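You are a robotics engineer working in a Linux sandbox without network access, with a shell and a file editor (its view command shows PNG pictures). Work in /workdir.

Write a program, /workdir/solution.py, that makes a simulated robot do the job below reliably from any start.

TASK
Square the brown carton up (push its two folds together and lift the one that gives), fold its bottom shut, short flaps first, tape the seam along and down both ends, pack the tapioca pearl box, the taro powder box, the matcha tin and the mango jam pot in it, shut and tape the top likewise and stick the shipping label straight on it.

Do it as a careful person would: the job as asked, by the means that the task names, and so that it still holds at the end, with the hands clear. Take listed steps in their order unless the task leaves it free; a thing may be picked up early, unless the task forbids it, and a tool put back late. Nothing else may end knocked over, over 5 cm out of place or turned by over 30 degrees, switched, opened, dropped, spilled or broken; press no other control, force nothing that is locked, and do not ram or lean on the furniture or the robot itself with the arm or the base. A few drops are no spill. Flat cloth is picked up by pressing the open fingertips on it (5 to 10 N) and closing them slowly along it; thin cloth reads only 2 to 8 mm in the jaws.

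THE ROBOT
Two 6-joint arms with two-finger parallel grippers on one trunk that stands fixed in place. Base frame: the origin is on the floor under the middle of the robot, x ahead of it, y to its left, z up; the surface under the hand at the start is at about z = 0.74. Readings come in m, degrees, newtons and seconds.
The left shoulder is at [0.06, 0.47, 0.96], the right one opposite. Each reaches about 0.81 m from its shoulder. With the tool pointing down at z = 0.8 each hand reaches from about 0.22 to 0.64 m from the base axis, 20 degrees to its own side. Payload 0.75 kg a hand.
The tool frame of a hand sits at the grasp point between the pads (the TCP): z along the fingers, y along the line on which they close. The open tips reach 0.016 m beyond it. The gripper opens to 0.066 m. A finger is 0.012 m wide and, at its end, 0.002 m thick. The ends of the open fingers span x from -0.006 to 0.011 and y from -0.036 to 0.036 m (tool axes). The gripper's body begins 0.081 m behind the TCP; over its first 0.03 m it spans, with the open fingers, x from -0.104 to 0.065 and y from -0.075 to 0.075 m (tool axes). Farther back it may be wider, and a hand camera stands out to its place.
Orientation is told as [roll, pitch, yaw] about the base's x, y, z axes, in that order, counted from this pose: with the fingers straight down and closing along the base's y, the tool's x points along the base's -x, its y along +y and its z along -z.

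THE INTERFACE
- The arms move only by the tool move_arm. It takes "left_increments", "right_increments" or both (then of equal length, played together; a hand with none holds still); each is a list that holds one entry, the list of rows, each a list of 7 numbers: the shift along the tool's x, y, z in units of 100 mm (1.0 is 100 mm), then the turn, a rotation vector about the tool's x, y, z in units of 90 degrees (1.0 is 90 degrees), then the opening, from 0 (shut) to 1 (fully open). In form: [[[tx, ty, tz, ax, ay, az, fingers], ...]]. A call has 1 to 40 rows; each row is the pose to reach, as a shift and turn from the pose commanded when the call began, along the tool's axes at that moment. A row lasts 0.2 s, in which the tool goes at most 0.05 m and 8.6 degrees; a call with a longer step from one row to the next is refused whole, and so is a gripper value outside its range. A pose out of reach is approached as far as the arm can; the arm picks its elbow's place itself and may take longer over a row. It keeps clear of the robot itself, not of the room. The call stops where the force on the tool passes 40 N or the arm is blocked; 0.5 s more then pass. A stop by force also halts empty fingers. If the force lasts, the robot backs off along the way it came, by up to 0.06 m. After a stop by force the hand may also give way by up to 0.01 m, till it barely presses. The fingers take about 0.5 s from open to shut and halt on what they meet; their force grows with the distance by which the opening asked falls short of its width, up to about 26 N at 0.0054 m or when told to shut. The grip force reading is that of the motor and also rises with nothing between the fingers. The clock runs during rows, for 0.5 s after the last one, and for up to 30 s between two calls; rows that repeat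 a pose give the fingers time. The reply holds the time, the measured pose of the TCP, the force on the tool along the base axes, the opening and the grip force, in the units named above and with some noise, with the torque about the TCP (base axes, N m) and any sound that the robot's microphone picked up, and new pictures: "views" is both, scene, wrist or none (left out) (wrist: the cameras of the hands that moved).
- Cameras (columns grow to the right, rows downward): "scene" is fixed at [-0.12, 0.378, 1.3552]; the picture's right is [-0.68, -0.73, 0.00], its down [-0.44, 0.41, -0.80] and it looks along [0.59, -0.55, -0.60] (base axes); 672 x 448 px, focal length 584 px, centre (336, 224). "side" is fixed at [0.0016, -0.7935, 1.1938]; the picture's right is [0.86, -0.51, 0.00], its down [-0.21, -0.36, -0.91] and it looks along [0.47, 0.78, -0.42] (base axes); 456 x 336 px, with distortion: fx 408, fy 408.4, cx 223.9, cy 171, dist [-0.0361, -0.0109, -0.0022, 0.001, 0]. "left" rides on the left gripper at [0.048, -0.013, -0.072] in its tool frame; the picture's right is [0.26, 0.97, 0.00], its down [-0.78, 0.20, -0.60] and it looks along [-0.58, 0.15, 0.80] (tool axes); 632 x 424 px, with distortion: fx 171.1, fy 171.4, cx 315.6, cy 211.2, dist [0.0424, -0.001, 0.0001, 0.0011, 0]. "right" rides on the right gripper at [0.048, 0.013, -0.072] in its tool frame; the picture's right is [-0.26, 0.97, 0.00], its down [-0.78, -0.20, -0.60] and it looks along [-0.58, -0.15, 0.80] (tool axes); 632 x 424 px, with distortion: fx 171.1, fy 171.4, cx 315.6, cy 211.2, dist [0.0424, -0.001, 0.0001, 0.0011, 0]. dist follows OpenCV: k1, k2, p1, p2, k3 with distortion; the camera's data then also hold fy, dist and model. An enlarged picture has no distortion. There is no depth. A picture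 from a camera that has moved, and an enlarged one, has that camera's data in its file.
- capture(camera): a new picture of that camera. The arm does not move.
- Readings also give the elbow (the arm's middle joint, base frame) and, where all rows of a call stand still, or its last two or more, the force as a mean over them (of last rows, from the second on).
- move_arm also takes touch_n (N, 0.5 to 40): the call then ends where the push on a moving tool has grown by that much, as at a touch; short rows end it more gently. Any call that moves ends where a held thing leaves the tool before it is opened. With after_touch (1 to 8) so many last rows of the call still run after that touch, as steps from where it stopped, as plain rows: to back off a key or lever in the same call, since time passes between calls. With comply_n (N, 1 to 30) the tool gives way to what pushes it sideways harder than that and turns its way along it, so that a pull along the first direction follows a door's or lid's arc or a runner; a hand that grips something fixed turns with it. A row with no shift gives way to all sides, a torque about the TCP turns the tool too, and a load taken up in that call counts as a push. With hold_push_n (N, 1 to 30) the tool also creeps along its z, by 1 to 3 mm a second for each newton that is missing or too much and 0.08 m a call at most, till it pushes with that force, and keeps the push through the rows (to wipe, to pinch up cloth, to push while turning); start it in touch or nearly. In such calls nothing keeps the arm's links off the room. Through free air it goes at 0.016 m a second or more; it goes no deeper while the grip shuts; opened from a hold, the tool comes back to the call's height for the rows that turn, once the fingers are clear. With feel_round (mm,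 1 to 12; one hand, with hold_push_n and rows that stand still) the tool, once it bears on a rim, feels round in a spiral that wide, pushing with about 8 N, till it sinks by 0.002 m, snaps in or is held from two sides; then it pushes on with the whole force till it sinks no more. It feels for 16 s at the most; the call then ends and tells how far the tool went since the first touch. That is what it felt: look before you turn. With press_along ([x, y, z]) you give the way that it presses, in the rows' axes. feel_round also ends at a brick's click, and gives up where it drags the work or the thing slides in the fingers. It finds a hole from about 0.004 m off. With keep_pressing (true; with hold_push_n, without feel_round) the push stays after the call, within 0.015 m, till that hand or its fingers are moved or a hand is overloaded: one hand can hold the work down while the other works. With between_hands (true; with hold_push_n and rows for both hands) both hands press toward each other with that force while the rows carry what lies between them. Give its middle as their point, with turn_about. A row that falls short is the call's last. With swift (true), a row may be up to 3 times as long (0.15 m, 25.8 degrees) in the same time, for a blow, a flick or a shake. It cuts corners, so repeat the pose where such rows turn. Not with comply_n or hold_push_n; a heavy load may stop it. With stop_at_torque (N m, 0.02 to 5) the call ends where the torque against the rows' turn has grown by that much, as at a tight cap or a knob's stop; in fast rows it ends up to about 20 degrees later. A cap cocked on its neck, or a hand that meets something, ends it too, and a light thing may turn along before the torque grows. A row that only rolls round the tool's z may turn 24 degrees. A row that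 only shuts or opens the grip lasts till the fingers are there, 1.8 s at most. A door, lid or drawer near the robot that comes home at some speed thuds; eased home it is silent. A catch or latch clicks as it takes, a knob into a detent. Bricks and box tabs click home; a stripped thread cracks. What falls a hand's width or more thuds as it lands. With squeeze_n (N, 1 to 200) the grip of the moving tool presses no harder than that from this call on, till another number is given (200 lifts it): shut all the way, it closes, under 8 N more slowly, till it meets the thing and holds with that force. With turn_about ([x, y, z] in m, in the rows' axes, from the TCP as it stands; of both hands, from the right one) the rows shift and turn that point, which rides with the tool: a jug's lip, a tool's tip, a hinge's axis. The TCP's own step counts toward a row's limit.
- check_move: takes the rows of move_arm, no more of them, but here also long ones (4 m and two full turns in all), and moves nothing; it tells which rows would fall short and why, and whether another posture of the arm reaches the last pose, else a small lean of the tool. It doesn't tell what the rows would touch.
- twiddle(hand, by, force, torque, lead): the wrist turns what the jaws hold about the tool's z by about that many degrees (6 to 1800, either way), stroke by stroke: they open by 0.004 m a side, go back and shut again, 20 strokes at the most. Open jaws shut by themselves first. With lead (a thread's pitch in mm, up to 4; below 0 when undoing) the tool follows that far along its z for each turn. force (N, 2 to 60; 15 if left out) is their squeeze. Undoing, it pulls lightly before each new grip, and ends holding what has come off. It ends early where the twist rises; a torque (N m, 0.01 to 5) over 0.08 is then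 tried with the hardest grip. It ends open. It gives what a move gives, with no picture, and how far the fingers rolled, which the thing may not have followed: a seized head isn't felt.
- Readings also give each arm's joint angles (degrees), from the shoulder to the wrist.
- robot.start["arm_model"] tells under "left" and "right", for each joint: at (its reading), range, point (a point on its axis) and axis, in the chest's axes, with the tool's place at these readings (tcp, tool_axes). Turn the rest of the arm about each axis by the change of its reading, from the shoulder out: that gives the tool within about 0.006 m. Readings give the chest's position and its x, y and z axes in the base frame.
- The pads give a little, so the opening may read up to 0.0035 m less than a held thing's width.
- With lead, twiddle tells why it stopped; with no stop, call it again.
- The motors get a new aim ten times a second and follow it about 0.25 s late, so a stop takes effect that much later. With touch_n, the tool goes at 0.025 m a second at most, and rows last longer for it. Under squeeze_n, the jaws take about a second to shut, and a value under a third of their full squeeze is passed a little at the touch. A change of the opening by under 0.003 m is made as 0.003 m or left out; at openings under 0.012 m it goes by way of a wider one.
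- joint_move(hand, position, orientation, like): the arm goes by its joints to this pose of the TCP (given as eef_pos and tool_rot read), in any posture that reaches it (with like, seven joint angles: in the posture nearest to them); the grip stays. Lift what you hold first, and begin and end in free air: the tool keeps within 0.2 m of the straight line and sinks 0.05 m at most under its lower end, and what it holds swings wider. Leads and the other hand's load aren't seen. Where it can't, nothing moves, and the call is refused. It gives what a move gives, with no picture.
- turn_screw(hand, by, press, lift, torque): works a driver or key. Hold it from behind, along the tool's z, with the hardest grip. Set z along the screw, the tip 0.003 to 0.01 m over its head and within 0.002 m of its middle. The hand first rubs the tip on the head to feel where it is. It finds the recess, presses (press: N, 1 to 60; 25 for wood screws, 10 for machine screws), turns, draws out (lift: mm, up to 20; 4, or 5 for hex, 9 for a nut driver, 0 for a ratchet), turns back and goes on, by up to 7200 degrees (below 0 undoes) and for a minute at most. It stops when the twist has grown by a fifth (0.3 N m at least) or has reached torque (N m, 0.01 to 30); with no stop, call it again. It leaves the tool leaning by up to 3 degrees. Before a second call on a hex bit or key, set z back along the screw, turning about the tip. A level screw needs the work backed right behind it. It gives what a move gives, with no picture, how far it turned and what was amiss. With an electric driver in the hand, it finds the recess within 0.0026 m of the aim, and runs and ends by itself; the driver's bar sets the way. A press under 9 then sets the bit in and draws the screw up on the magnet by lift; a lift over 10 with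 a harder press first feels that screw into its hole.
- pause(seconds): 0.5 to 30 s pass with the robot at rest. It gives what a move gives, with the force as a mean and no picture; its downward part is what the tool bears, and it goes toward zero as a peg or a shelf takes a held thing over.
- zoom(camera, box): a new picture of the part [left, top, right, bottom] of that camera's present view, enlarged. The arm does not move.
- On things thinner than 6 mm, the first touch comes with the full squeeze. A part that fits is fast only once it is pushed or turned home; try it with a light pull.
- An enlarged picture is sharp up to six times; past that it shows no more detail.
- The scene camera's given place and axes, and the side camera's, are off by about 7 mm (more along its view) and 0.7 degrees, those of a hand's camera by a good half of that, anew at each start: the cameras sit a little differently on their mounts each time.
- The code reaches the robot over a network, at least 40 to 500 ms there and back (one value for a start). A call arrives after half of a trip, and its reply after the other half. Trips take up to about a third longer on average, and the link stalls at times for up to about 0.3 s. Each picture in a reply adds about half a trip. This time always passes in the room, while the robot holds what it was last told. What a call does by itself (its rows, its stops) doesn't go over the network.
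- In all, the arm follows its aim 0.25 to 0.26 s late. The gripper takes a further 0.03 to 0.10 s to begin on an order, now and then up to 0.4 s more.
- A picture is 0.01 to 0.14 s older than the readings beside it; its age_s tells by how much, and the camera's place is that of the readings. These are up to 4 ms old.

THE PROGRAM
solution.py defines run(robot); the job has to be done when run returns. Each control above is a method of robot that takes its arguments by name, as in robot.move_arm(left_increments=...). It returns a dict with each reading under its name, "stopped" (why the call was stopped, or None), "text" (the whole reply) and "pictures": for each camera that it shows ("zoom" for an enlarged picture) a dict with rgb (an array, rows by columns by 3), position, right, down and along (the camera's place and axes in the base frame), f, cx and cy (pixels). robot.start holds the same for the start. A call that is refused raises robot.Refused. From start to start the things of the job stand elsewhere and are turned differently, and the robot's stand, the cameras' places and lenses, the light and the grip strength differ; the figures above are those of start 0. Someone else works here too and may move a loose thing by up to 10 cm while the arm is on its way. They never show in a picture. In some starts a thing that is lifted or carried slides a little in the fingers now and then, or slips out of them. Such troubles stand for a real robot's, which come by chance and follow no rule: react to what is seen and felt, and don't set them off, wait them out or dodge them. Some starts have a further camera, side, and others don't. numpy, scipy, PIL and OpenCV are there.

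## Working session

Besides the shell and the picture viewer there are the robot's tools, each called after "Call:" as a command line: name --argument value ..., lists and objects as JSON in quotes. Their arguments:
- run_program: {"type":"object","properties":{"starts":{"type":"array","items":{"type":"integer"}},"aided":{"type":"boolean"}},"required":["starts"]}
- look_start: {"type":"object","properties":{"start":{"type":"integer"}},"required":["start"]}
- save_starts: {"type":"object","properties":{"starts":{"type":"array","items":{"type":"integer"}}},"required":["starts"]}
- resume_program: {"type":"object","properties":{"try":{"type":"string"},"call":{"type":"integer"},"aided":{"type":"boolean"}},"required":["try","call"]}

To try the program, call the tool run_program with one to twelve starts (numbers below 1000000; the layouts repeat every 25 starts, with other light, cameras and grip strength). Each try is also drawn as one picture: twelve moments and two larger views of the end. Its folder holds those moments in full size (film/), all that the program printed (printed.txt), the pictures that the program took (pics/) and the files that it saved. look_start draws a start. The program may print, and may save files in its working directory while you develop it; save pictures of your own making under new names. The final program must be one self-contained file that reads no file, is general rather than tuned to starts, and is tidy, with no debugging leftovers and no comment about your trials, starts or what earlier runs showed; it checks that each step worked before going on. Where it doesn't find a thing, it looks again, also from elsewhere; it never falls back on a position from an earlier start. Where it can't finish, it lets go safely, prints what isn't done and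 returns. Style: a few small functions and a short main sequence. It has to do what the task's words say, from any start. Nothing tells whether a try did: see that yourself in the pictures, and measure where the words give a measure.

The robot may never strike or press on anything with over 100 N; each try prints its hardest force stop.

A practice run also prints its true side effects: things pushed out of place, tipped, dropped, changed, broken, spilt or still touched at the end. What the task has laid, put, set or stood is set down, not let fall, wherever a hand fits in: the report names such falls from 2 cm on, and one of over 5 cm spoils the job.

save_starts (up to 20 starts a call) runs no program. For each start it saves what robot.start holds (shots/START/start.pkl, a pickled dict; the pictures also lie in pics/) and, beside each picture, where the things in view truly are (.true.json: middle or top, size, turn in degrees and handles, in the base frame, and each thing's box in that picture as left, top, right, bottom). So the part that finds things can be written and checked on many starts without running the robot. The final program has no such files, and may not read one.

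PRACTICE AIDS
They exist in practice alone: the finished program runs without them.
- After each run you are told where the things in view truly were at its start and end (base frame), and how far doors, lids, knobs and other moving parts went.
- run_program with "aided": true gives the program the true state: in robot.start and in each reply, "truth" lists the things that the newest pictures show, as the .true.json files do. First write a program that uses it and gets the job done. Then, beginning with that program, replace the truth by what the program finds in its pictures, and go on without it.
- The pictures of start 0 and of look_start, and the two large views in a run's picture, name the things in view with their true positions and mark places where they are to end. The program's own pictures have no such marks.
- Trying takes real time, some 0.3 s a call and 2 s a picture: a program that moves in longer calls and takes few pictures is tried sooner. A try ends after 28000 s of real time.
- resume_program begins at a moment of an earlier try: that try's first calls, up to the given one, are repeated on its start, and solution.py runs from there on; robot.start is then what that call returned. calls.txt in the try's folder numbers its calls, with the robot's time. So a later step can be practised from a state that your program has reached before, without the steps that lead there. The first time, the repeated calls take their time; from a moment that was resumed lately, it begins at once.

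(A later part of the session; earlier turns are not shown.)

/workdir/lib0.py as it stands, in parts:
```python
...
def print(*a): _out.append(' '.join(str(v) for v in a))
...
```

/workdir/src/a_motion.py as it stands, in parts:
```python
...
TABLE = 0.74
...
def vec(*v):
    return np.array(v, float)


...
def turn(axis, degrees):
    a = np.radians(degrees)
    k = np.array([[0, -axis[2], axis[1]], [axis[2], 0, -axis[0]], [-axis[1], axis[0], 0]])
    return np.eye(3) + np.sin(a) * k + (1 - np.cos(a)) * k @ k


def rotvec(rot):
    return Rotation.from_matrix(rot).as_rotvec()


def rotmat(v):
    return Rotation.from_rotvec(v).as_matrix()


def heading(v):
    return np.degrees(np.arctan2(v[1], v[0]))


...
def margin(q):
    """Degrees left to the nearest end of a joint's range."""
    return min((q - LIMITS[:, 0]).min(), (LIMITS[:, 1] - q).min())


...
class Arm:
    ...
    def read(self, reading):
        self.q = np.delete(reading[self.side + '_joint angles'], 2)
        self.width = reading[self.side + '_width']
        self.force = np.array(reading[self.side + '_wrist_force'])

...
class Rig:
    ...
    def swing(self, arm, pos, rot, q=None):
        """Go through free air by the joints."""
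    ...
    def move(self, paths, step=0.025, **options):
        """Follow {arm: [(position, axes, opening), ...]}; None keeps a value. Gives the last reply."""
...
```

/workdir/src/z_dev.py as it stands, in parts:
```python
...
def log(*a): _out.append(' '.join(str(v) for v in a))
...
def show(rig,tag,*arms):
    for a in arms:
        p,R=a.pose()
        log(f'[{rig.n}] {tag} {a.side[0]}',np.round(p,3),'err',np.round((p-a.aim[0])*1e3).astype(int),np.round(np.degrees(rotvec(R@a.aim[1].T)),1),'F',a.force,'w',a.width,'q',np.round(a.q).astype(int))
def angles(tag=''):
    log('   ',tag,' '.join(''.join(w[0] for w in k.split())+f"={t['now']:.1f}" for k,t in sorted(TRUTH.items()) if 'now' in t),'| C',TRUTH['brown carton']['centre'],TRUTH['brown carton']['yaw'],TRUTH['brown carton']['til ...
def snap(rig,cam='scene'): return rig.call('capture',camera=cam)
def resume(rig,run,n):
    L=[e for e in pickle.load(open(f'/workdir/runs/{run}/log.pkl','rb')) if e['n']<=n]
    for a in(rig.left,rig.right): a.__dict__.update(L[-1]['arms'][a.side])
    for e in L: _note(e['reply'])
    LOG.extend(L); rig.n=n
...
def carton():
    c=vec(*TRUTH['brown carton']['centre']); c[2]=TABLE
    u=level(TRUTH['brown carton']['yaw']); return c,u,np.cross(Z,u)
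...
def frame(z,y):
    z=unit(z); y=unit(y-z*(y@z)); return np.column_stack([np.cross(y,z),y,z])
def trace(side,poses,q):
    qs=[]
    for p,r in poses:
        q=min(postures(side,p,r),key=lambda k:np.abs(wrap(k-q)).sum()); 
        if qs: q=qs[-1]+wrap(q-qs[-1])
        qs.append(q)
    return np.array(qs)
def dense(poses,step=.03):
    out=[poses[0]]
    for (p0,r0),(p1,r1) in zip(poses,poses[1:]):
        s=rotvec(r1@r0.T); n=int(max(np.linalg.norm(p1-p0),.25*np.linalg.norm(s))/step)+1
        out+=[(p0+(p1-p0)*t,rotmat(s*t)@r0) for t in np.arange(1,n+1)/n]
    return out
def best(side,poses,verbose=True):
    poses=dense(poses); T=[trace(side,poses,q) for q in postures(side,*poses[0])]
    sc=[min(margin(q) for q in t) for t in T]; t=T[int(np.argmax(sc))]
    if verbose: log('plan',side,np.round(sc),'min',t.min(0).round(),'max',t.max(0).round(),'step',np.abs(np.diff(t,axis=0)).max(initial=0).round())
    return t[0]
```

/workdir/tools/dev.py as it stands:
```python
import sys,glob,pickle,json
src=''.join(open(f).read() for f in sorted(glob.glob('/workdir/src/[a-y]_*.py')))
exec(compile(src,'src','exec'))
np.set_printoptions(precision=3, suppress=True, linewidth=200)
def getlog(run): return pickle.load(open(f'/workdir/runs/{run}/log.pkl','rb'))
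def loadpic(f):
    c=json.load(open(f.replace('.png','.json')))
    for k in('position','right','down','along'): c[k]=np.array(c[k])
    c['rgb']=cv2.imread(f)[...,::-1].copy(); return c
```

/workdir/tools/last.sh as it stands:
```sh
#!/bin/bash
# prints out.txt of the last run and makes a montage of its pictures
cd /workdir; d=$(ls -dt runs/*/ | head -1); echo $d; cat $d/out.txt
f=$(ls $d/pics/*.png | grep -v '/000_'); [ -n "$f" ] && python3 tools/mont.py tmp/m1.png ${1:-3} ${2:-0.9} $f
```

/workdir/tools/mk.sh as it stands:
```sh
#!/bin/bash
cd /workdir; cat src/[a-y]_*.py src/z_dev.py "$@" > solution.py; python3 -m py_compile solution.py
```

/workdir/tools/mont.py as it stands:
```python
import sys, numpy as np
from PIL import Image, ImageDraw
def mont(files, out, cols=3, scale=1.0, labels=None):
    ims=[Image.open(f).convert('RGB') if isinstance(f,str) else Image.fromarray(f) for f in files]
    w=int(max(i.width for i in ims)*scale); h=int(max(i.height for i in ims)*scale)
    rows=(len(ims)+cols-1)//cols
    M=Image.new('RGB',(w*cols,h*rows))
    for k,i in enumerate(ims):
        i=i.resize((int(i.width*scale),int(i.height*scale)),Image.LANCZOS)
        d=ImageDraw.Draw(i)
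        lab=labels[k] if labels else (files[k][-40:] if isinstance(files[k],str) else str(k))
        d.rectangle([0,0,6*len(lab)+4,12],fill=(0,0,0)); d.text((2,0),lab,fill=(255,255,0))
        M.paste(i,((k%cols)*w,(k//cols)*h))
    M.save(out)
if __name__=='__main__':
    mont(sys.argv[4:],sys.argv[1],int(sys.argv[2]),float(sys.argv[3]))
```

View /workdir/start0/pics/000_scene.png

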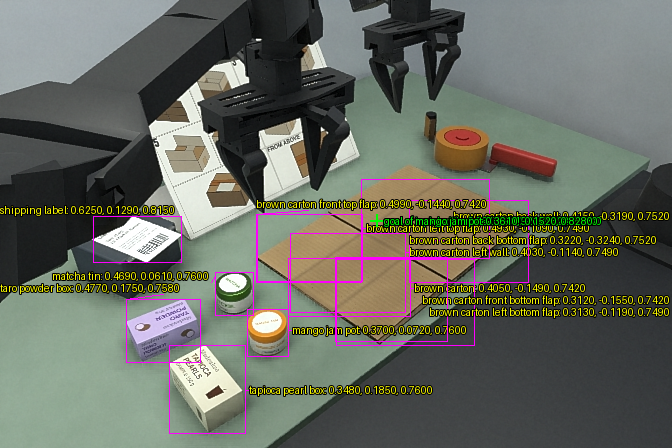

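View /workdir/runs/022_start9/film.png

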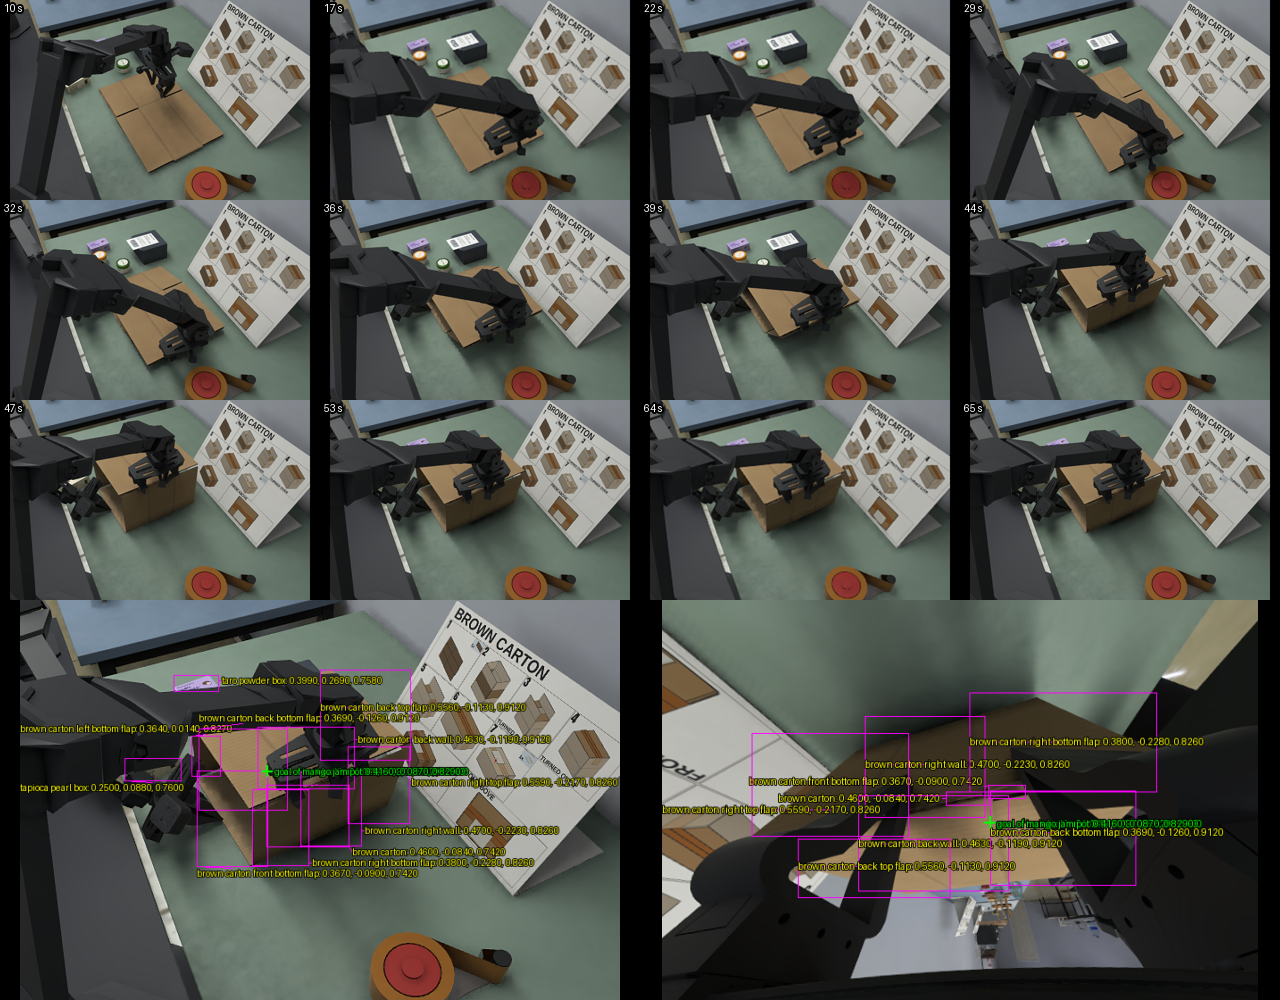

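```bash
cd /workdir && ls runs/003_start5/pics runs/005_start9/pics runs/004_start0/pics tmp | head -80; cat runs/023_start9/out.txt | cut -c1-200; cat runs/024_start9/out.txt | cut -c1-200
```

```text
runs/003_start5/pics:
000_left.json
000_left.png
000_right.json
000_right.png
000_scene.json
000_scene.png
000_side.json
000_side.png
001_zoom.json
001_zoom.png
002_zoom.json
002_zoom.png
003_zoom.json
003_zoom.png
004_zoom.json
004_zoom.png
005_zoom.json
005_zoom.png
006_zoom.json
006_zoom.png
007_zoom.json
007_zoom.png

runs/004_start0/pics:
000_left.json
000_left.png
000_right.json
000_right.png
000_scene.json
000_scene.png
000_side.json
000_side.png
001_zoom.json
001_zoom.png
002_zoom.json
002_zoom.png

runs/005_start9/pics:
000_left.json
000_left.png
000_right.json
000_right.png
000_scene.json
000_scene.png
000_side.json
000_side.png
003_right.json
003_right.png
004_zoom.json
004_zoom.png
007_right.json
007_right.png
008_zoom.json
008_zoom.png
009_right.json
009_right.png
010_right.json
010_right.png
012_right.json
012_right.png
013_right.json
013_right.png
014_right.json
014_right.png
017_right.json
017_right.png
017_scene.json
017_scene.png

tmp:
006_start3.png
006_start9.png
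calib.pkl
m1.png
m2.png
    45 bbf=0.0 btf=0.0 bw=136.5 fbf=-0.1 ftf=0.1 lbf=0.0 ltf=0.0 lw=43.5 rbf=1.1 rtf=-0.0 rw=43.5 | C [0.46, -0.084, 0.742] -86.0 0
    120 bbf=0.0 btf=-1.1 bw=60.1 fbf=0.6 ftf=0.1 lbf=0.0 ltf=0.0 lw=43.5 rbf=2.2 rtf=-0.0 rw=119.9 | C [0.46, -0.085, 0.742] -87.0 1
    60 bbf=0.0 btf=-1.1 bw=118.8 fbf=-0.1 ftf=0.1 lbf=0.0 ltf=0.0 lw=61.2 rbf=1.4 rtf=-0.0 rw=61.2 | C [0.46, -0.085, 0.742] -87.0 0
    120 bbf=0.0 btf=-1.9 bw=59.6 fbf=-0.0 ftf=0.1 lbf=0.0 ltf=0.0 lw=61.2 rbf=2.3 rtf=-0.0 rw=120.4 | C [0.46, -0.085, 0.742] -87.0 0
    60 bbf=0.0 btf=-1.2 bw=112.1 fbf=-0.1 ftf=0.1 lbf=0.0 ltf=0.0 lw=67.9 rbf=1.4 rtf=-0.0 rw=67.9 | C [0.461, -0.086, 0.742] -87.0 0
    135 bbf=-1.2 btf=-9.1 bw=45.0 fbf=0.4 ftf=0.1 lbf=0.0 ltf=0.0 lw=67.9 rbf=0.6 rtf=-0.0 rw=135.0 | C [0.457, -0.095, 0.748] -90.0 3
    70 bbf=-1.2 btf=-1.1 bw=97.4 fbf=-0.1 ftf=0.1 lbf=0.0 ltf=0.0 lw=82.6 rbf=0.4 rtf=-0.0 rw=82.6 | C [0.458, -0.096, 0.742] -90.0 0
[35] TEXT left hand out of reach, approached as far as the arm can: row 6 (row 6: joint 2 at its end (1 is at the shoulder); short by 0.007 m and 0.0 degrees)
    slid bbf=0.0 btf=0.0 bw=79.2 fbf=-0.1 ftf=0.1 lbf=0.0 ltf=0.0 lw=100.8 rbf=1.1 rtf=-0.0 rw=100.8 | C [0.47, -0.109, 0.742] -84.0 0
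[36]  l [ 0.325 -0.121  0.754] err [0 0 0] [0. 0. 0.] F [-2.6 12.9 20.7] w 0.0 q [ 76  68  44 -47  57  19]
[36]  r [ 0.438 -0.215  0.901] err [0 0 0] [0. 0. 0.] F [ 5.   2.  -0.1] w 0.066 q [ 29  20  95  14  60 -71]
    142 bbf=0.0 btf=-3.8 bw=45.0 fbf=-0.2 ftf=0.1 lbf=0.0 ltf=0.0 lw=135.0 rbf=2.3 rtf=-0.0 rw=135.0 | C [0.47, -0.112, 0.745] -85.0 1
[38]  l [ 0.325 -0.123  0.754] err [ 0 -2  0] [-0.3  0.  -0.2] F [-0.1  4.9 17.6] w 0.0 q [ 76  68  44 -47  57  19]
[38]  r [ 0.435 -0.131  0.87 ] err [ 3 -6  4] [-0.4  0.2 -0.1] F [ -9.  -11.8   7.3] w 0.066 q [ 38  30  84  12  58 -61]
    75 bbf=0.0 btf=-1.1 bw=105.0 fbf=-0.1 ftf=0.1 lbf=0.0 ltf=0.0 lw=75.0 rbf=1.5 rtf=-0.0 rw=75.0 | C [0.47, -0.112, 0.742] -85.0 0
    free bbf=0.0 btf=-1.1 bw=107.2 fbf=-0.0 ftf=0.1 lbf=0.0 ltf=0.0 lw=72.8 rbf=1.4 rtf=-0.0 rw=72.8 | C [0.465, -0.109, 0.742] -86.0 0
plan right [24.  9.] min [  -3.   24.   98.   63.   66. -138.] max [  7.  46. 101.  89.  96. -32.] step 6.0
plan left [21. 21.] min [  27.   23.   88.   75.   42. -141.] max [ 35.  49. 102. 120.  72. -37.] step 11.0
[48] clamp l [0.448 0.023 0.839] err [-7 -8  2] [ 0.1 -0.5 -0.9] F [-3.2  3.6  1.8] w 0.0658 q [  35   42   91   93   42 -125]
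[48] clamp r [ 0.47  -0.24   0.836] err [-5  9 -1] [-0.2  0.4  0.8] F [-0.3 -2.7  0.7] w 0.066 q [   8   37  101   69   66 -132]
     bbf=-1.0 btf=-1.1 bw=122.9 fbf=0.1 ftf=0.1 lbf=0.0 ltf=1.2 lw=57.1 rbf=1.3 rtf=-0.0 rw=57.1 | C [0.485, -0.078, 0.762] -85.0 10
     bbf=-0.7 btf=-0.9 bw=109.2 fbf=0.1 ftf=0.1 lbf=0.0 ltf=1.3 lw=70.8 rbf=1.2 rtf=-0.0 rw=70.8 | C [0.484, -0.055, 0.742] -84.0 0
     bbf=-0.7 btf=-0.9 bw=118.1 fbf=0.1 ftf=0.1 lbf=0.0 ltf=1.3 lw=61.9 rbf=1.2 rtf=-0.0 rw=61.9 | C [0.481, -0.04, 0.742] -93.0 0
[53] rolled l [0.44  0.018 0.936] err [-15 -12  -2] [-0.2  0.3 -2. ] F [0.  0.4 1.4] w 0.0658 q [ 33  40  96 121  66 -54]
[53] rolled r [ 0.467 -0.235  0.938] err [-8 12 -1] [0.4 0.5 1.8] F [-2.2 -0.7  2.5] w 0.0658 q [  5  37 101  88  91 -47]
[54] down l [0.442 0.017 0.881] err [-13 -13   2] [-0.1 -0.  -1.9] F [-3.2  2.5  2.3] w 0.0658 q [ 33  48  93 123  68 -60]
[54] down r [ 0.488 -0.268  0.89 ] err [ 14 -20  12] [ 1.5 -0.  -2.6] F [ -3.5 -12.6  10.5] w 0.0639 q [  1  45  98  88  92 -53]
     bbf=-0.7 btf=-0.9 bw=142.7 fbf=0.2 ftf=0.1 lbf=0.0 ltf=1.3 lw=37.3 rbf=1.2 rtf=-0.0 rw=37.3 | C [0.492, -0.015, 0.742] -90.0 0
     bbf=-0.7 btf=-0.9 bw=141.9 fbf=0.2 ftf=0.1 lbf=0.0 ltf=1.6 lw=38.1 rbf=1.2 rtf=-0.0 rw=38.1 | C [0.491, -0.015, 0.742] -91.0 0
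{'name': 'brown carton', 'centre': [0.491, -0.015, 0.742], 'size': [0.24, 0.101, 0.004], 'yaw': -91.0, 'tilt': 0, 'foot_top_z': [0.74, 0.743]} {'name': 'brown carton inside', 'top': [0.446, -0.014, 0.
```

```bash
cd /workdir && python3 tools/mont.py tmp/m1.png 3 0.9 runs/003_start5/pics/00[1-6]_zoom.png
```

```text
(no output)
```

View /workdir/tmp/m1.png

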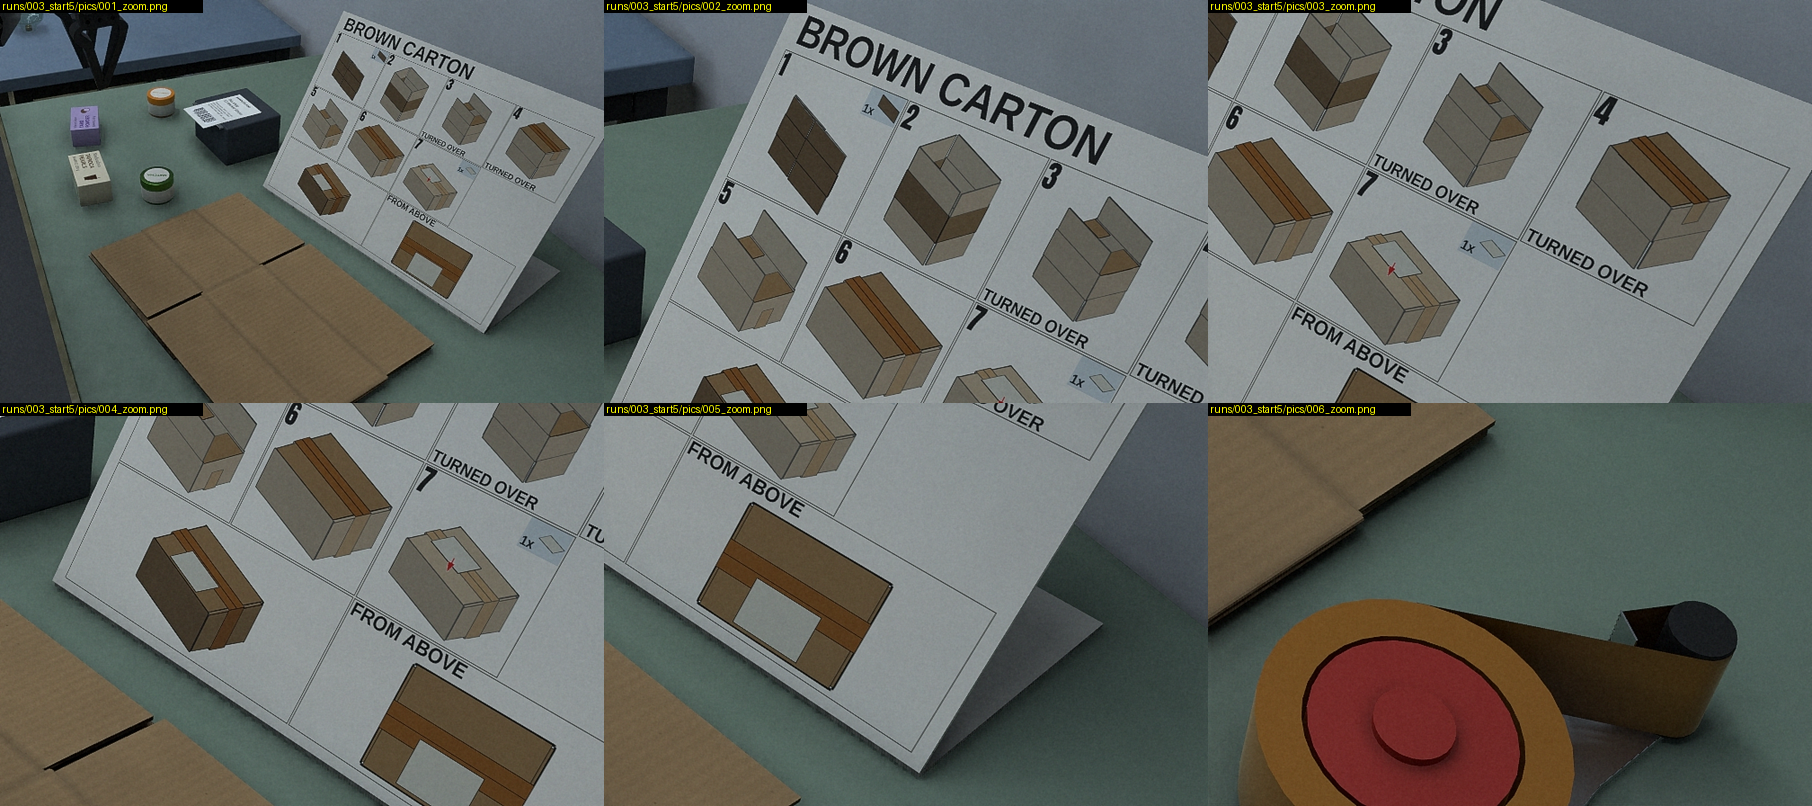

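```bash
cd /workdir && for r in 012 013 014 015 016 017 019 020 021; do echo == $r; cut -c1-170 runs/${r}_start9/out.txt | sed -e 's/bbf=[^ ]* btf=[^ ]* //; s/fbf=.*lw=/lw=/; s/rbf=[^ ]* rtf=[^ ]* //; s/ w 0.*//' | tail -14; done; cat exp/e7.py; tail -3 runs/023_start9/calls.txt
```

```text
== 012
[14] lift0.01 r [ 0.391 -0.396  0.771] err [1 5 2] [ 0.4 -0.4  0.4] F [  1.9 -18.   -3.3]
     bw=178 lw=2 rw=2 | C [0.389, -0.102, 0.746] -90.0 2
[15] lift0.02 l [ 0.39  -0.003  0.768] err [ 0  2 -3] [0.5 0.2 0.2] F [-1.6 23.1  6.2]
[15] lift0.02 r [ 0.39  -0.396  0.78 ] err [0 5 1] [ 0.5 -0.2  0.3] F [ -0.6 -17.5  -3. ]
     bw=178 lw=2 rw=2 | C [0.389, -0.102, 0.749] -90.0 3
[16] lift0.03 l [ 0.391 -0.003  0.769] err [ 1  1 -2] [0.5 0.1 0.2] F [-1.4 22.   7.3]
[16] lift0.03 r [ 0.392 -0.394  0.791] err [2 5 2] [ 0.4 -0.4  0.5] F [  1.1 -18.5  -3. ]
     bw=178 lw=2 rw=2 | C [0.389, -0.102, 0.752] -89.0 5
[17] lift0.04 l [ 0.391 -0.004  0.769] err [ 1  1 -2] [0.4 0.  0.2] F [-1.3 20.1  4.8]
[17] lift0.04 r [ 0.391 -0.394  0.801] err [1 3 2] [ 0.3 -0.4  0.4] F [ -0.4 -17.4  -1.6]
     bw=178 lw=2 rw=2 | C [0.389, -0.102, 0.755] -90.0 6
[18] lift0.06 l [ 0.391 -0.004  0.769] err [ 1  1 -2] [0.4 0.  0.2] F [-1.9 23.7  7.4]
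[18] lift0.06 r [ 0.391 -0.39   0.821] err [1 0 2] [ 0.1 -0.4  0.4] F [ -0.5 -21.2  -0.4]
     bw=178 lw=2 rw=2 | C [0.389, -0.101, 0.761] -90.0 9
== 013
           ~~~~~~~~~^^^^^^^^^^^^^^^^^^^^^^^^^^^^^^^^^^^^^^^^^^^^^^^^^^^^^^^^^^^^
                     orientation=angles.tolist(), like=np.insert(q, 2, 0).tolist())
                     ^^^^^^^^^^^^^^^^^^^^^^^^^^^^^^^^^^^^^^^^^^^^^^^^^^^^^^^^^^^^^^
  File "solution.py", line 236, in _devcall
    r=_call(self,name,**k); _note(r); self.n=getattr(self,'n',0)+1
  File "solution.py", line 162, in call
    reply = getattr(self.robot, name)(**arguments)
           ~~~~~~~~~~~~^^
Refused: it found no way there; nothing moved

== 014
[12] in0 r [ 0.262 -0.203  0.842] err [-2 -7 60] [-1.   0.5 -0. ] F [-2.1 -2.5  1.3]
     bw=178 lw=2 rw=2 | C [0.391, -0.105, 0.742] -90.0 0
[14] in0.01 r [ 0.272 -0.2    0.841] err [-2 -7 60] [-1.1  0.5  0.1] F [-1.8 -1.9  0.9]
     bw=178 lw=2 rw=2 | C [0.391, -0.105, 0.742] -90.0 0
[16] in0.02 r [ 0.281 -0.197  0.841] err [-2 -7 60] [-1.2  0.3  0.3] F [-1.2 -2.2  1.7]
     bw=178 lw=2 rw=2 | C [0.391, -0.105, 0.742] -90.0 0
[18] in0.04 r [ 0.301 -0.19   0.841] err [-1 -7 60] [-1.2  0.4  0.4] F [-1.7 -2.2  1.8]
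     bw=178 lw=2 rw=2 | C [0.391, -0.105, 0.742] -90.0 0
[20] in0.06 r [ 0.319 -0.182  0.842] err [-2 -6 61] [-1.3  0.4  0.4] F [-0.9 -3.   1.4]
     bw=178 lw=2 rw=2 | C [0.391, -0.105, 0.742] -90.0 0
[22] in0.08 r [ 0.337 -0.176  0.843] err [-2 -6 62] [-1.2  0.2  0.4] F [-2.5 -2.5  1.5]
     bw=178 lw=2 rw=2 | C [0.391, -0.105, 0.742] -90.0 0
[24] in0.1 r [ 0.358 -0.169  0.843] err [ 0 -6 62] [-1.2  0.1  0.5] F [-3.  -2.9  0.5]
     bw=178 lw=2 rw=2 | C [0.391, -0.105, 0.742] -90.0 0
== 015
rail near -0.7 ['free', 'free', 'free', 'free']
rail near -0.6 ['0.24B', '0.23B', '0.21B', 'free']
rail near -0.47 ['0.25B', '0.24B', '0.22B', '0.20B']
rail near -0.35 ['0.25B', '0.23B', '0.21B', '0.11B']
rail near -0.2 ['0.25B', '0.23B', '0.21B', '0.07?']
rail near 0 ['0.24B', '0.23B', '0.21B', '0.08?']
right hand would fall short: row 30, 31, 32, 33, 34, 35, 36, 37 (row 30: joint 6 at its end (1 is at the shoulder); short by 0.011 m and 1.0 degrees; another posture of t
mount near -0.7 ['0.37?', '0.37?', '0.37?', '0.37?']
mount near -0.6 ['0.37?', '0.37?', '0.37?', '0.37?']
mount near -0.47 ['0.37?', '0.37?', '0.37?', '0.37?']
mount near -0.35 ['0.20B', '0.19B', '0.18B', '0.14B']
mount near -0.2 ['0.20B', '0.19B', '0.18B', 'free']
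mount near 0 ['0.20B', '0.19B', '0.18B', 'free']
every row is in reach
== 016
[12] in0 r [ 0.33  -0.183  0.78 ] err [ 0  1 -1] [ 0.   0.2 -0. ] F [-2.1 -2.6  2.2]
     bw=178 lw=2 rw=2 | C [0.455, -0.098, 0.742] -90.0 0
[14] in0.01 r [ 0.339 -0.182  0.78 ] err [ 0  0 -1] [-0.3  0.1  0.4] F [-2.  -1.8  1.4]
     bw=178 lw=2 rw=2 | C [0.465, -0.097, 0.742] -90.0 0
[16] in0.02 r [ 0.349 -0.181  0.78 ] err [ 0 -1 -2] [-0.2  0.2  0.3] F [-1.7 -1.8  1.8]
     bw=178 lw=2 rw=2 | C [0.474, -0.096, 0.742] -90.0 0
[18] in0.04 r [ 0.369 -0.176  0.78 ] err [ 0  1 -2] [-0.   0.2  0.5] F [-2.6 -1.8  1.8]
     bw=178 lw=2 rw=2 | C [0.495, -0.093, 0.742] -91.0 0
[20] in0.06 r [ 0.388 -0.172  0.78 ] err [-1  1 -1] [-0.1  0.3  0.7] F [-3.2 -2.2  2.5]
     bw=178 lw=2 rw=2 | C [0.515, -0.091, 0.742] -92.0 0
[22] in0.08 r [ 0.406 -0.168  0.78 ] err [-2  2 -1] [0.1 0.3 0.5] F [-2.5 -1.3  2.5]
     bw=178 lw=2 rw=2 | C [0.534, -0.089, 0.742] -92.0 0
[24] in0.1 r [ 0.426 -0.165  0.78 ] err [-2  2 -2] [-0.2  0.3  0.1] F [-3.8 -2.2  1.4]
     bw=178 lw=2 rw=2 | C [0.551, -0.083, 0.742] -91.0 0
== 017
     bw=178 lw=2 rw=2 | C [0.433, -0.086, 0.742] -88.0 0
[17] TEXT right hand out of reach, approached as far as the arm can: row 1 (row 1: the arm would meet the robot's body; short by 0.004 m and 0.0 degrees)
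[17] in0.02 r [ 0.293 -0.181  0.832] err [0 0 0] [0. 0. 0.] F [ 0.7 -0.5  1.6]
     bw=178 lw=2 rw=2 | C [0.433, -0.086, 0.742] -88.0 0
[19] in0.04 r [ 0.343 -0.161  0.786] err [-4  2  4] [ 0.1 -0.3  0.6] F [-5.5 -4.6 15.4]
     bw=178 lw=2 rw=2 | C [0.433, -0.086, 0.742] -88.0 0
[21] in0.06 r [ 0.36  -0.153  0.787] err [-5  4  4] [ 0.1 -0.3  1.3] F [-4.4 -4.3 10.8]
     bw=178 lw=2 rw=2 | C [0.433, -0.085, 0.742] -88.0 0
[23] in0.08 r [ 0.378 -0.146  0.786] err [-6  4  4] [ 0.1 -0.1  1.3] F [-5.  -2.6 10.8]
     bw=178 lw=2 rw=2 | C [0.434, -0.085, 0.742] -88.0 0
[25] in0.1 r [ 0.4   -0.142  0.786] err [-2  1  4] [ 0.2 -0.2  0.6] F [-2.9 -3.1  7.9]
     bw=178 lw=2 rw=2 | C [0.434, -0.085, 0.742] -88.0 0
[27] TEXT right hand out of reach, approached as far as the arm can: row 12 (row 12: the arm would meet the robot's body; short by 0.005 m and 0.0 degrees)
     bw=178 lw=2 rw=2 | C [0.432, -0.086, 0.742] -89.0 0
== 019
     bw=178.0 lw=2.0 rw=2.0 | C [0.47, -0.085, 0.742] -87.0 0
[13] up0.01 r [ 0.353 -0.18   0.792] err [1 2 1] [ 0.4  0.1 -0. ] F [ 0.6  2.3 -4.3]
     bw=178.0 lw=2.0 rw=2.0 | C [0.472, -0.084, 0.747] -87.0 2
[15] up0.02 r [ 0.354 -0.18   0.802] err [0 2 0] [0.3 0.2 0.1] F [ 0.8  2.  -3.9]
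     bw=178.0 lw=2.0 rw=2.0 | C [0.473, -0.084, 0.752] -87.0 4
[17] up0.03 r [ 0.356 -0.18   0.811] err [ 0  1 -1] [ 0.3  0.5 -0.1] F [-1.   0.8 -3.6]
     bw=178.0 lw=2.0 rw=2.0 | C [0.474, -0.085, 0.756] -87.0 6
[19] up0.04 r [ 0.36  -0.18   0.822] err [-1  1  0] [0.2 0.1 0. ] F [ 0.4  0.3 -2.5]
     bw=178.0 lw=2.0 rw=2.0 | C [0.479, -0.085, 0.742] -87.0 0
[21] up0.06 r [ 0.372 -0.18   0.843] err [-1  1  1] [0.2 0.2 0.1] F [-1.3  0.8 -3.3]
     bw=178.0 lw=2.0 rw=2.0 | C [0.479, -0.085, 0.742] -87.0 0
[23] up0.08 r [ 0.389 -0.179  0.862] err [0 1 0] [0.3 0.4 0.1] F [ 0.9  0.3 -4.1]
     bw=178.0 lw=2.0 rw=2.0 | C [0.479, -0.085, 0.742] -87.0 0
     bw=178.0 lw=2.0 rw=2.0 | C [0.479, -0.085, 0.742] -87.0 0
== 020
[24] up6 r [ 0.379 -0.38   0.776] err [-6  8 -1] [0.1 0.7 1.1] F [ 2.3 -0.4 -3.1]
     bw=178.0 lw=2.0 rw=2.0 | C [0.46, -0.086, 0.742] -87.0 0
[26] up10 l [ 0.319 -0.124  0.757] err [-1 -1 -1] [ 0.1 -0.  -0.2] F [-2.2  6.1  9.4]
[26] up10 r [ 0.378 -0.378  0.788] err [-7  8  0] [0.1 1.1 1.1] F [-0.6 -0.7 -3.5]
     bw=178.0 lw=2.0 rw=2.0 | C [0.46, -0.086, 0.742] -87.0 0
[28] up15 l [ 0.319 -0.124  0.757] err [-1 -1 -1] [ 0.1 -0.  -0.2] F [-2.3  4.6  8.6]
[28] up15 r [ 0.38  -0.374  0.804] err [-4  9  1] [0.4 0.4 1. ] F [ 0.1 -0.4 -3.4]
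     bw=178.0 lw=2.0 rw=2.0 | C [0.46, -0.086, 0.742] -87.0 0
[30] up20 l [ 0.319 -0.124  0.756] err [-1 -1 -2] [ 0.2  0.  -0.2] F [-2.3  4.1  9. ]
[30] up20 r [ 0.384 -0.369  0.819] err [0 9 3] [0.3 0.2 1.1] F [ 1.8 -0.1 -1.8]
     bw=178.0 lw=2.0 rw=2.0 | C [0.46, -0.086, 0.742] -87.0 0
[32] up30 l [ 0.32  -0.124  0.757] err [-1 -1 -1] [ 0.1 -0.  -0.2] F [-1.5  4.4  9.5]
[32] up30 r [ 0.382 -0.358  0.845] err [-2  8  2] [ 0.5 -0.2  1. ] F [ 0.3 -0.2 -2.8]
     bw=178.0 lw=2.0 rw=2.0 | C [0.46, -0.086, 0.742] -87.0 0
== 021
[30] up60 l [ 0.315 -0.092  0.754] err [ 0 -2 -3] [ 0.2 -0.1 -0.6] F [-1.2  4.  14.3]
[30] up60 r [ 0.44  -0.298  0.893] err [ 0 -1  0] [-0.1 -0.1  0.1] F [-0.5 -0.2 -2.9]
     bw=178.0 lw=2.0 rw=2.0 | C [0.46, -0.085, 0.742] -87.0 0
[32] up75 l [ 0.315 -0.092  0.754] err [ 0 -2 -3] [ 0.2 -0.1 -0.6] F [-1.4  3.4 14.5]
[32] up75 r [ 0.438 -0.257  0.903] err [ 0 -1  0] [-0.3 -0.1  0.2] F [-3.9 -1.8 -0.6]
     bw=178.0 lw=2.0 rw=2.0 | C [0.46, -0.085, 0.742] -87.0 0
[34] up90 l [ 0.315 -0.092  0.754] err [ 0 -2 -3] [ 0.2 -0.1 -0.6] F [-0.9  3.4 14.2]
[34] up90 r [ 0.436 -0.213  0.909] err [0 0 0] [-0.4  0.1  0.3] F [-3.3 -2.2 -0.2]
     bw=178.0 lw=2.0 rw=2.0 | C [0.46, -0.085, 0.742] -87.0 0
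[36] up105 l [ 0.315 -0.092  0.754] err [ 0 -2 -2] [ 0.1 -0.1 -0.6] F [-1.3  3.5 14.7]
[36] up105 r [ 0.434 -0.169  0.903] err [ 0 -1 -1] [-0.4  0.   0.1] F [-3.8 -1.6 -0.5]
     bw=178.0 lw=2.0 rw=2.0 | C [0.46, -0.085, 0.742] -87.0 0
     bw=178.0 lw=2.0 rw=2.0 | C [0.46, -0.085, 0.742] -87.0 0
     bw=178.0 lw=2.0 rw=2.0 | C [0.46, -0.085, 0.742] -87.0 0
def chk(rig,arm,poses):
    pos,rot=arm.sent
    rows=[[*(rot.T @ (p - pos) * 10).tolist(), *(rotvec(rot.T @ r) * 2 / np.pi).tolist(), 1.0] for p,r in poses]
    return rig.robot.check_move(**{arm.side+'_increments':[rows]})['text']
import re
def main(rig):
    L,R=rig.left,rig.right
    rig.swing(L,vec(.3,.4,1.0),tool(0,0))
    for name,RR in(('cam near',tool(0,0)),('rail near',tool(0,0,90)),('mount near',tool(0,0,180))):
      rig.swing(R,vec(.35,-.25,.95),RR)
      for y in(-.7,-.6,-.47,-.35,-.2,0):
        o=[]
        for z in(.76,.80,.84,.88):
            t=chk(rig,R,[(vec(.36,y,.95),RR),(vec(.36,y,z),RR)]+[(vec(x,y,z),RR) for x in np.arange(.35,0,-.01)])
            m=re.search(r'rows? (\d+)',t)
            o.append((f"{.35-(int(m.group(1))-3)*.01:.2f}"+('B' if 'body' in t else 'S' if 'itself' in t else '?')) if m else 'free')
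        log(name,y,o)
      log(t)
47 95.6 s capture
48 99.5 s move_arm
49 100.1 s capture
```

```bash
cd /workdir && cat > exp/e10.py <<'E'
def main(rig):
    resume(rig,'023_start9',49); L,R=rig.left,rig.right
    c,u,v=carton()
    L.push=0*Z; rig.move({L:[(L.aim[0]+.01*Z,None,None),(L.aim[0]-.01*v+.06*Z,None,None),(L.aim[0]-.07*v+.1*Z,None,None)],R:[(R.aim[0]+.02*u,None,None),(R.aim[0]+.04*u+.06*Z,None,None),(R.aim[0]+.04*u+.1*Z,None,None)]})
    rig.go(L,vec(.25,.15,1.05),grip=1)
    snap(rig); angles('free')
    c,u,v=carton(); th=np.radians(TRUTH['right wall']['now'])
    g=c+.17*np.cos(th)*u+(.0053+.17*np.sin(th))*Z-.11*v
    opts=[]
    for s in(1,-1):
        R0=frame(v-.4*u,s*Z); T1=turn(-u,90); T2=turn(Z,165-360-heading(u))@T1
        c2=vec(.42,-.14,TABLE); g2=c2+T2@Z*.087+(.1365+.11)*Z
        P=[(g-.07*R0[:,2],R0),(g,R0),(g+.03*Z,R0),(g+.085*Z+.05*v,turn(-u,45)@R0),(g+.11*Z+.11*v+.04*u,T1@R0),((g+.11*Z+.11*v+.04*u+g2+.03*Z)/2,rotmat(.5*rotvec(T2@T1.T))@T1@R0),(g2+.03*Z,T2@R0),(g2,T2@R0)]
        q=best('right',P); opts.append((min(margin(k) for k in trace('right',dense(P),q)),P,q))
    _,P,q=max(opts,key=lambda o:o[0])
    rig.go(R,vec(.3,-.3,1.05))
    rig.swing(R,P[0][0]+.06*u,P[0][1],q)
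    go=lambda i,j,**k:rig.move({R:[(*p,None) for p in P[i:j]]},**k)
    go(0,2,step=.015); rig.go(R,grip=0); show(rig,'pinch',R); snap(rig); angles()
    for i in range(2,8):
        go(i,i+1,step=.015); snap(rig); angles(i)
    show(rig,'down',R); log(TRUTH['inside'])
E
tools/mk.sh exp/e10.py
```

```text
(no output)
```

Call:
resume_program --try "023_start9" --call 49 --aided true

```text
start 9: the program ran to its end; ended at 101 s after 1 calls; force stops 0; side effects: parcel front bottom is still touched; picture: runs/025_start9/film.png
truly, at the start (base frame, m): brown carton middle [0.39, -0.105, 0.742], turned -90.0 degrees; tapioca pearl box middle [0.25, 0.088, 0.76], turned -162.0 degrees; brown carton inside top [0.345, -0.105, 0.828], turned -90.0 degrees; taro powder box middle [0.399, 0.269, 0.758], turned 6.0 degrees; matcha tin middle [0.445, 0.09, 0.76], turned -90.0 degrees; mango jam pot middle [0.379, 0.181, 0.76], turned -120.0 degrees; shipping label middle [0.555, 0.14, 0.815], turned -90.0 degrees; brown carton left bottom flap middle [0.3, -0.07, 0.749], turned to 0.0 degrees (shut 90.0, open 0.0); brown carton front bottom flap middle [0.296, -0.105, 0.742], turned to 0.0 degrees (shut 90.0, open 0.0); brown carton left wall middle [0.39, -0.07, 0.749], turned to 2.0 degrees (shut 90.0, open 0.0); label feeder middle [0.581, 0.14, 0.777], turned -90.0 degrees; brown carton back bottom flap middle [0.296, -0.275, 0.752], turned to 0.0 degrees (shut 90.0, open 0.0); brown carton left top flap middle [0.48, -0.07, 0.749], turned to 0.0 degrees (shut 90.0, open 0.0); brown carton back wall middle [0.39, -0.275, 0.752], turned to 178.0 degrees (shut 90.0, open 0.0); brown carton front top flap middle [0.484, -0.105, 0.742],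 turned to 0.0 degrees (shut 90.0, open 0.0); brown carton right bottom flap middle [0.3, -0.31, 0.745], turned to -0.0 degrees (shut 90.0, open 0.0)
truly, at the end (base frame, m): brown carton middle [0.458, -0.096, 0.742], turned -90.0 degrees; tapioca pearl box middle [0.25, 0.088, 0.76], turned -162.0 degrees; brown carton inside top [0.413, -0.096, 0.828], turned -90.0 degrees; taro powder box middle [0.399, 0.269, 0.758], turned 6.0 degrees; matcha tin middle [0.445, 0.09, 0.76], turned -90.0 degrees; mango jam pot middle [0.379, 0.181, 0.76], turned -120.0 degrees; shipping label middle [0.555, 0.14, 0.815], turned -90.0 degrees; brown carton front bottom flap middle [0.364, -0.096, 0.742], turned to -0.1 degrees (shut 90.0, open 0.0); brown carton right wall middle [0.458, -0.228, 0.828], turned to 82.5 degrees (shut 90.0, open 0.0); brown carton right bottom flap middle [0.368, -0.229, 0.828], turned to 0.4 degrees (shut 90.0, open 0.0); brown carton right top flap middle [0.548, -0.228, 0.828], turned to -0.0 degrees (shut 90.0, open 0.0); brown carton left bottom flap middle [0.367, 0.015, 0.828], turned to 0.0 degrees (shut 90.0, open 0.0); brown carton back wall middle [0.458, -0.118, 0.914], turned to 97.5 degrees (shut 90.0, open 0.0); brown carton back bottom flap middle [0.364, -0.118, 0.915], turned to -1.2 degrees (shut 90.0, open 0.0); brown carton back top flap middle [0.552, -0.117, 0.915], turned to -1.1 degrees (shut 90.0, open 0.0); brown carton left wall middle [0.457, 0.015, 0.828], turned to 82.5 degrees (shut 90.0, open 0.0)
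truly, parts that move: brown carton left bottom flap turns from 90 (shut) to 0 (open) degrees: 0 at the start, 0 to 0 on the way, 0 at the end; brown carton front bottom flap turns from 90 (shut) to 0 (open) degrees: 0 at the start, -0.1 to 0.7 on the way, -0.1 at the end; brown carton left wall turns from 90 (shut) to 0 (open) degrees: 2 at the start, 2 to 106.2 on the way, 82.5 at the end; brown carton back bottom flap turns from 90 (shut) to 0 (open) degrees: 0 at the start, -1.2 to 0 on the way, -1.2 at the end; brown carton left top flap turns from 90 (shut) to 0 (open) degrees: 0 at the start, 0 to 0 on the way, 0 at the end; brown carton back wall turns from 90 (shut) to 0 (open) degrees: 178 at the start, 45 to 178 on the way, 97.5 at the end; brown carton front top flap turns from 90 (shut) to 0 (open) degrees: 0 at the start, 0 to 0.1 on the way, 0.1 at the end; brown carton right bottom flap turns from 90 (shut) to 0 (open) degrees: -0 at the start, -0 to 2.3 on the way, 0.4 at the end
```

```bash
cd /workdir && tools/last.sh 3 0.7
```

```text
runs/025_start9/
Traceback (most recent call last):
  File "solution.py", line 261, in run
    try: main(rig)
         ~~~~^^^^^
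  File "solution.py", line 298, in main
    L.push=0*Z; rig.move({L:[(L.aim[0]+.01*Z,None,None),(L.aim[0]-.01*v+.06*Z,None,None),(L.aim[0]-.07*v+.1*Z,None,None)],R:[(R.aim[0]+.02*u,None,None),(R.aim[0]+.04*u+.06*Z,None,None),(R.aim[0]+.04*u+.1*Z,None,None)]})
                ~~~~~~~~^^^^^^^^^^^^^^^^^^^^^^^^^^^^^^^^^^^^^^^^^^^^^^^^^^^^^^^^^^^^^^^^^^^^^^^^^^^^^^^^^^^^^^^^^^^^^^^^^^^^^^^^^^^^^^^^^^^^^^^^^^^^^^^^^^^^^^^^^^^^^^^^^^^^^^^^^^^^^^^^^^^^^^^^^^^^^^^^^^^^^^^^^^^^^^^^^^^
  File "solution.py", line 201, in move
    reply = self.call('move_arm', **increments, **options)
  File "solution.py", line 236, in _devcall
    r=_call(self,name,**k); _note(r); self.n=getattr(self,'n',0)+1
  File "solution.py", line 162, in call
    reply = getattr(self.robot, name)(**arguments)
Refused: row 1 steps farther than a row can; nothing moved
```

View /workdir/tmp/m1.png

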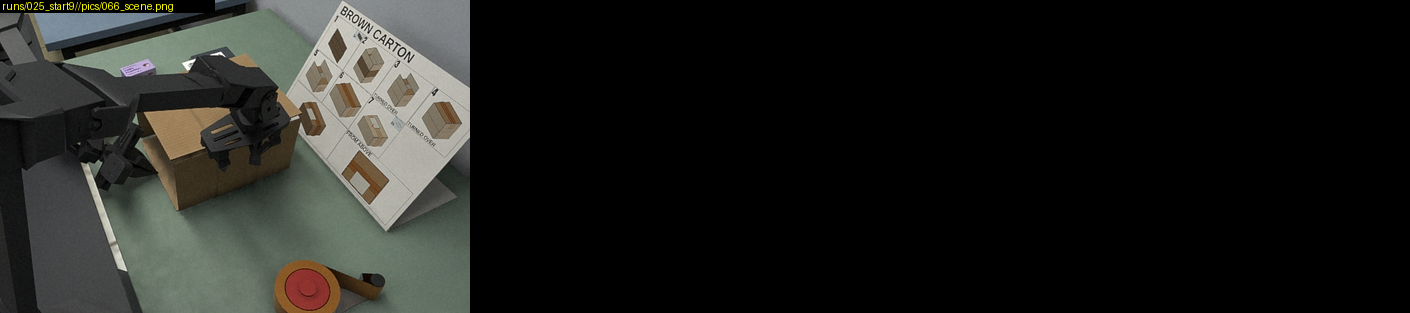

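```bash
cd /workdir && python3 - <<'E'
exec(open('tools/dev.py').read())
L=getlog('023_start9')
for e in L[-6:]:
    print(e['n'],e['name'],e['reply'].get('stopped'),e['reply']['text'][:80].replace('\n',' '),{s:(a['push'],a['aim'][0],a['sent'][0]) for s,a in e['arms'].items()})
E
head -3 runs/023_start9/calls.txt; sed -n 30,49p runs/023_start9/calls.txt
```

```text
44 move_arm None clock: 90.5 left_eef_pos: [0.3185, -0.0864, 0.7521] left_tool_rot: [41.1, -14.6, {'left': (array([ -0.,  -0., -18.]), array([ 0.316, -0.09 ,  0.756]), array([ 0.314, -0.079,  0.737])), 'right': (array([-0.,  0., -0.]), array([ 0.442, -0.297,  0.888]), array([ 0.444, -0.298,  0.901]))}
45 capture None taken {'left': (array([ -0.,  -0., -18.]), array([ 0.316, -0.09 ,  0.756]), array([ 0.314, -0.079,  0.737])), 'right': (array([-0.,  0., -0.]), array([ 0.442, -0.297,  0.888]), array([ 0.444, -0.298,  0.901]))}
46 move_arm None clock: 95.2 left_eef_pos: [0.3156, -0.0889, 0.7522] left_tool_rot: [41.1, -14.8, {'left': (array([ -0.,  -0., -18.]), array([ 0.316, -0.09 ,  0.756]), array([ 0.314, -0.079,  0.737])), 'right': (array([-0.,  0., -0.]), array([ 0.428, -0.093,  0.878]), array([ 0.431, -0.089,  0.889]))}
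47 capture None taken {'left': (array([ -0.,  -0., -18.]), array([ 0.316, -0.09 ,  0.756]), array([ 0.314, -0.079,  0.737])), 'right': (array([-0.,  0., -0.]), array([ 0.428, -0.093,  0.878]), array([ 0.431, -0.089,  0.889]))}
48 move_arm None clock: 99.5 left_eef_pos: [0.3156, -0.0891, 0.7522] left_tool_rot: [41.1, -14.8, {'left': (array([ -0.,  -0., -18.]), array([ 0.316, -0.09 ,  0.756]), array([ 0.314, -0.079,  0.737])), 'right': (array([-0.,  0., -0.]), array([ 0.44 , -0.27 ,  0.899]), array([ 0.442, -0.271,  0.913]))}
49 capture None taken {'left': (array([ -0.,  -0., -18.]), array([ 0.316, -0.09 ,  0.756]), array([ 0.314, -0.079,  0.737])), 'right': (array([-0.,  0., -0.]), array([ 0.44 , -0.27 ,  0.899]), array([ 0.442, -0.271,  0.913]))}
1 1.8 s joint_move
2 3.8 s move_arm
3 4.9 s move_arm
30 43.7 s move_arm
31 44.1 s capture
32 46.4 s move_arm
33 46.7 s capture
34 49.0 s move_arm
35 52.7 s move_arm
36 53.1 s capture
37 57.4 s move_arm
38 57.8 s capture
39 61.5 s move_arm
40 61.8 s capture
41 65.5 s move_arm
42 65.9 s capture
43 86.9 s pause
44 90.5 s move_arm
45 90.9 s capture
46 95.2 s move_arm
47 95.6 s capture
48 99.5 s move_arm
49 100.1 s capture
```

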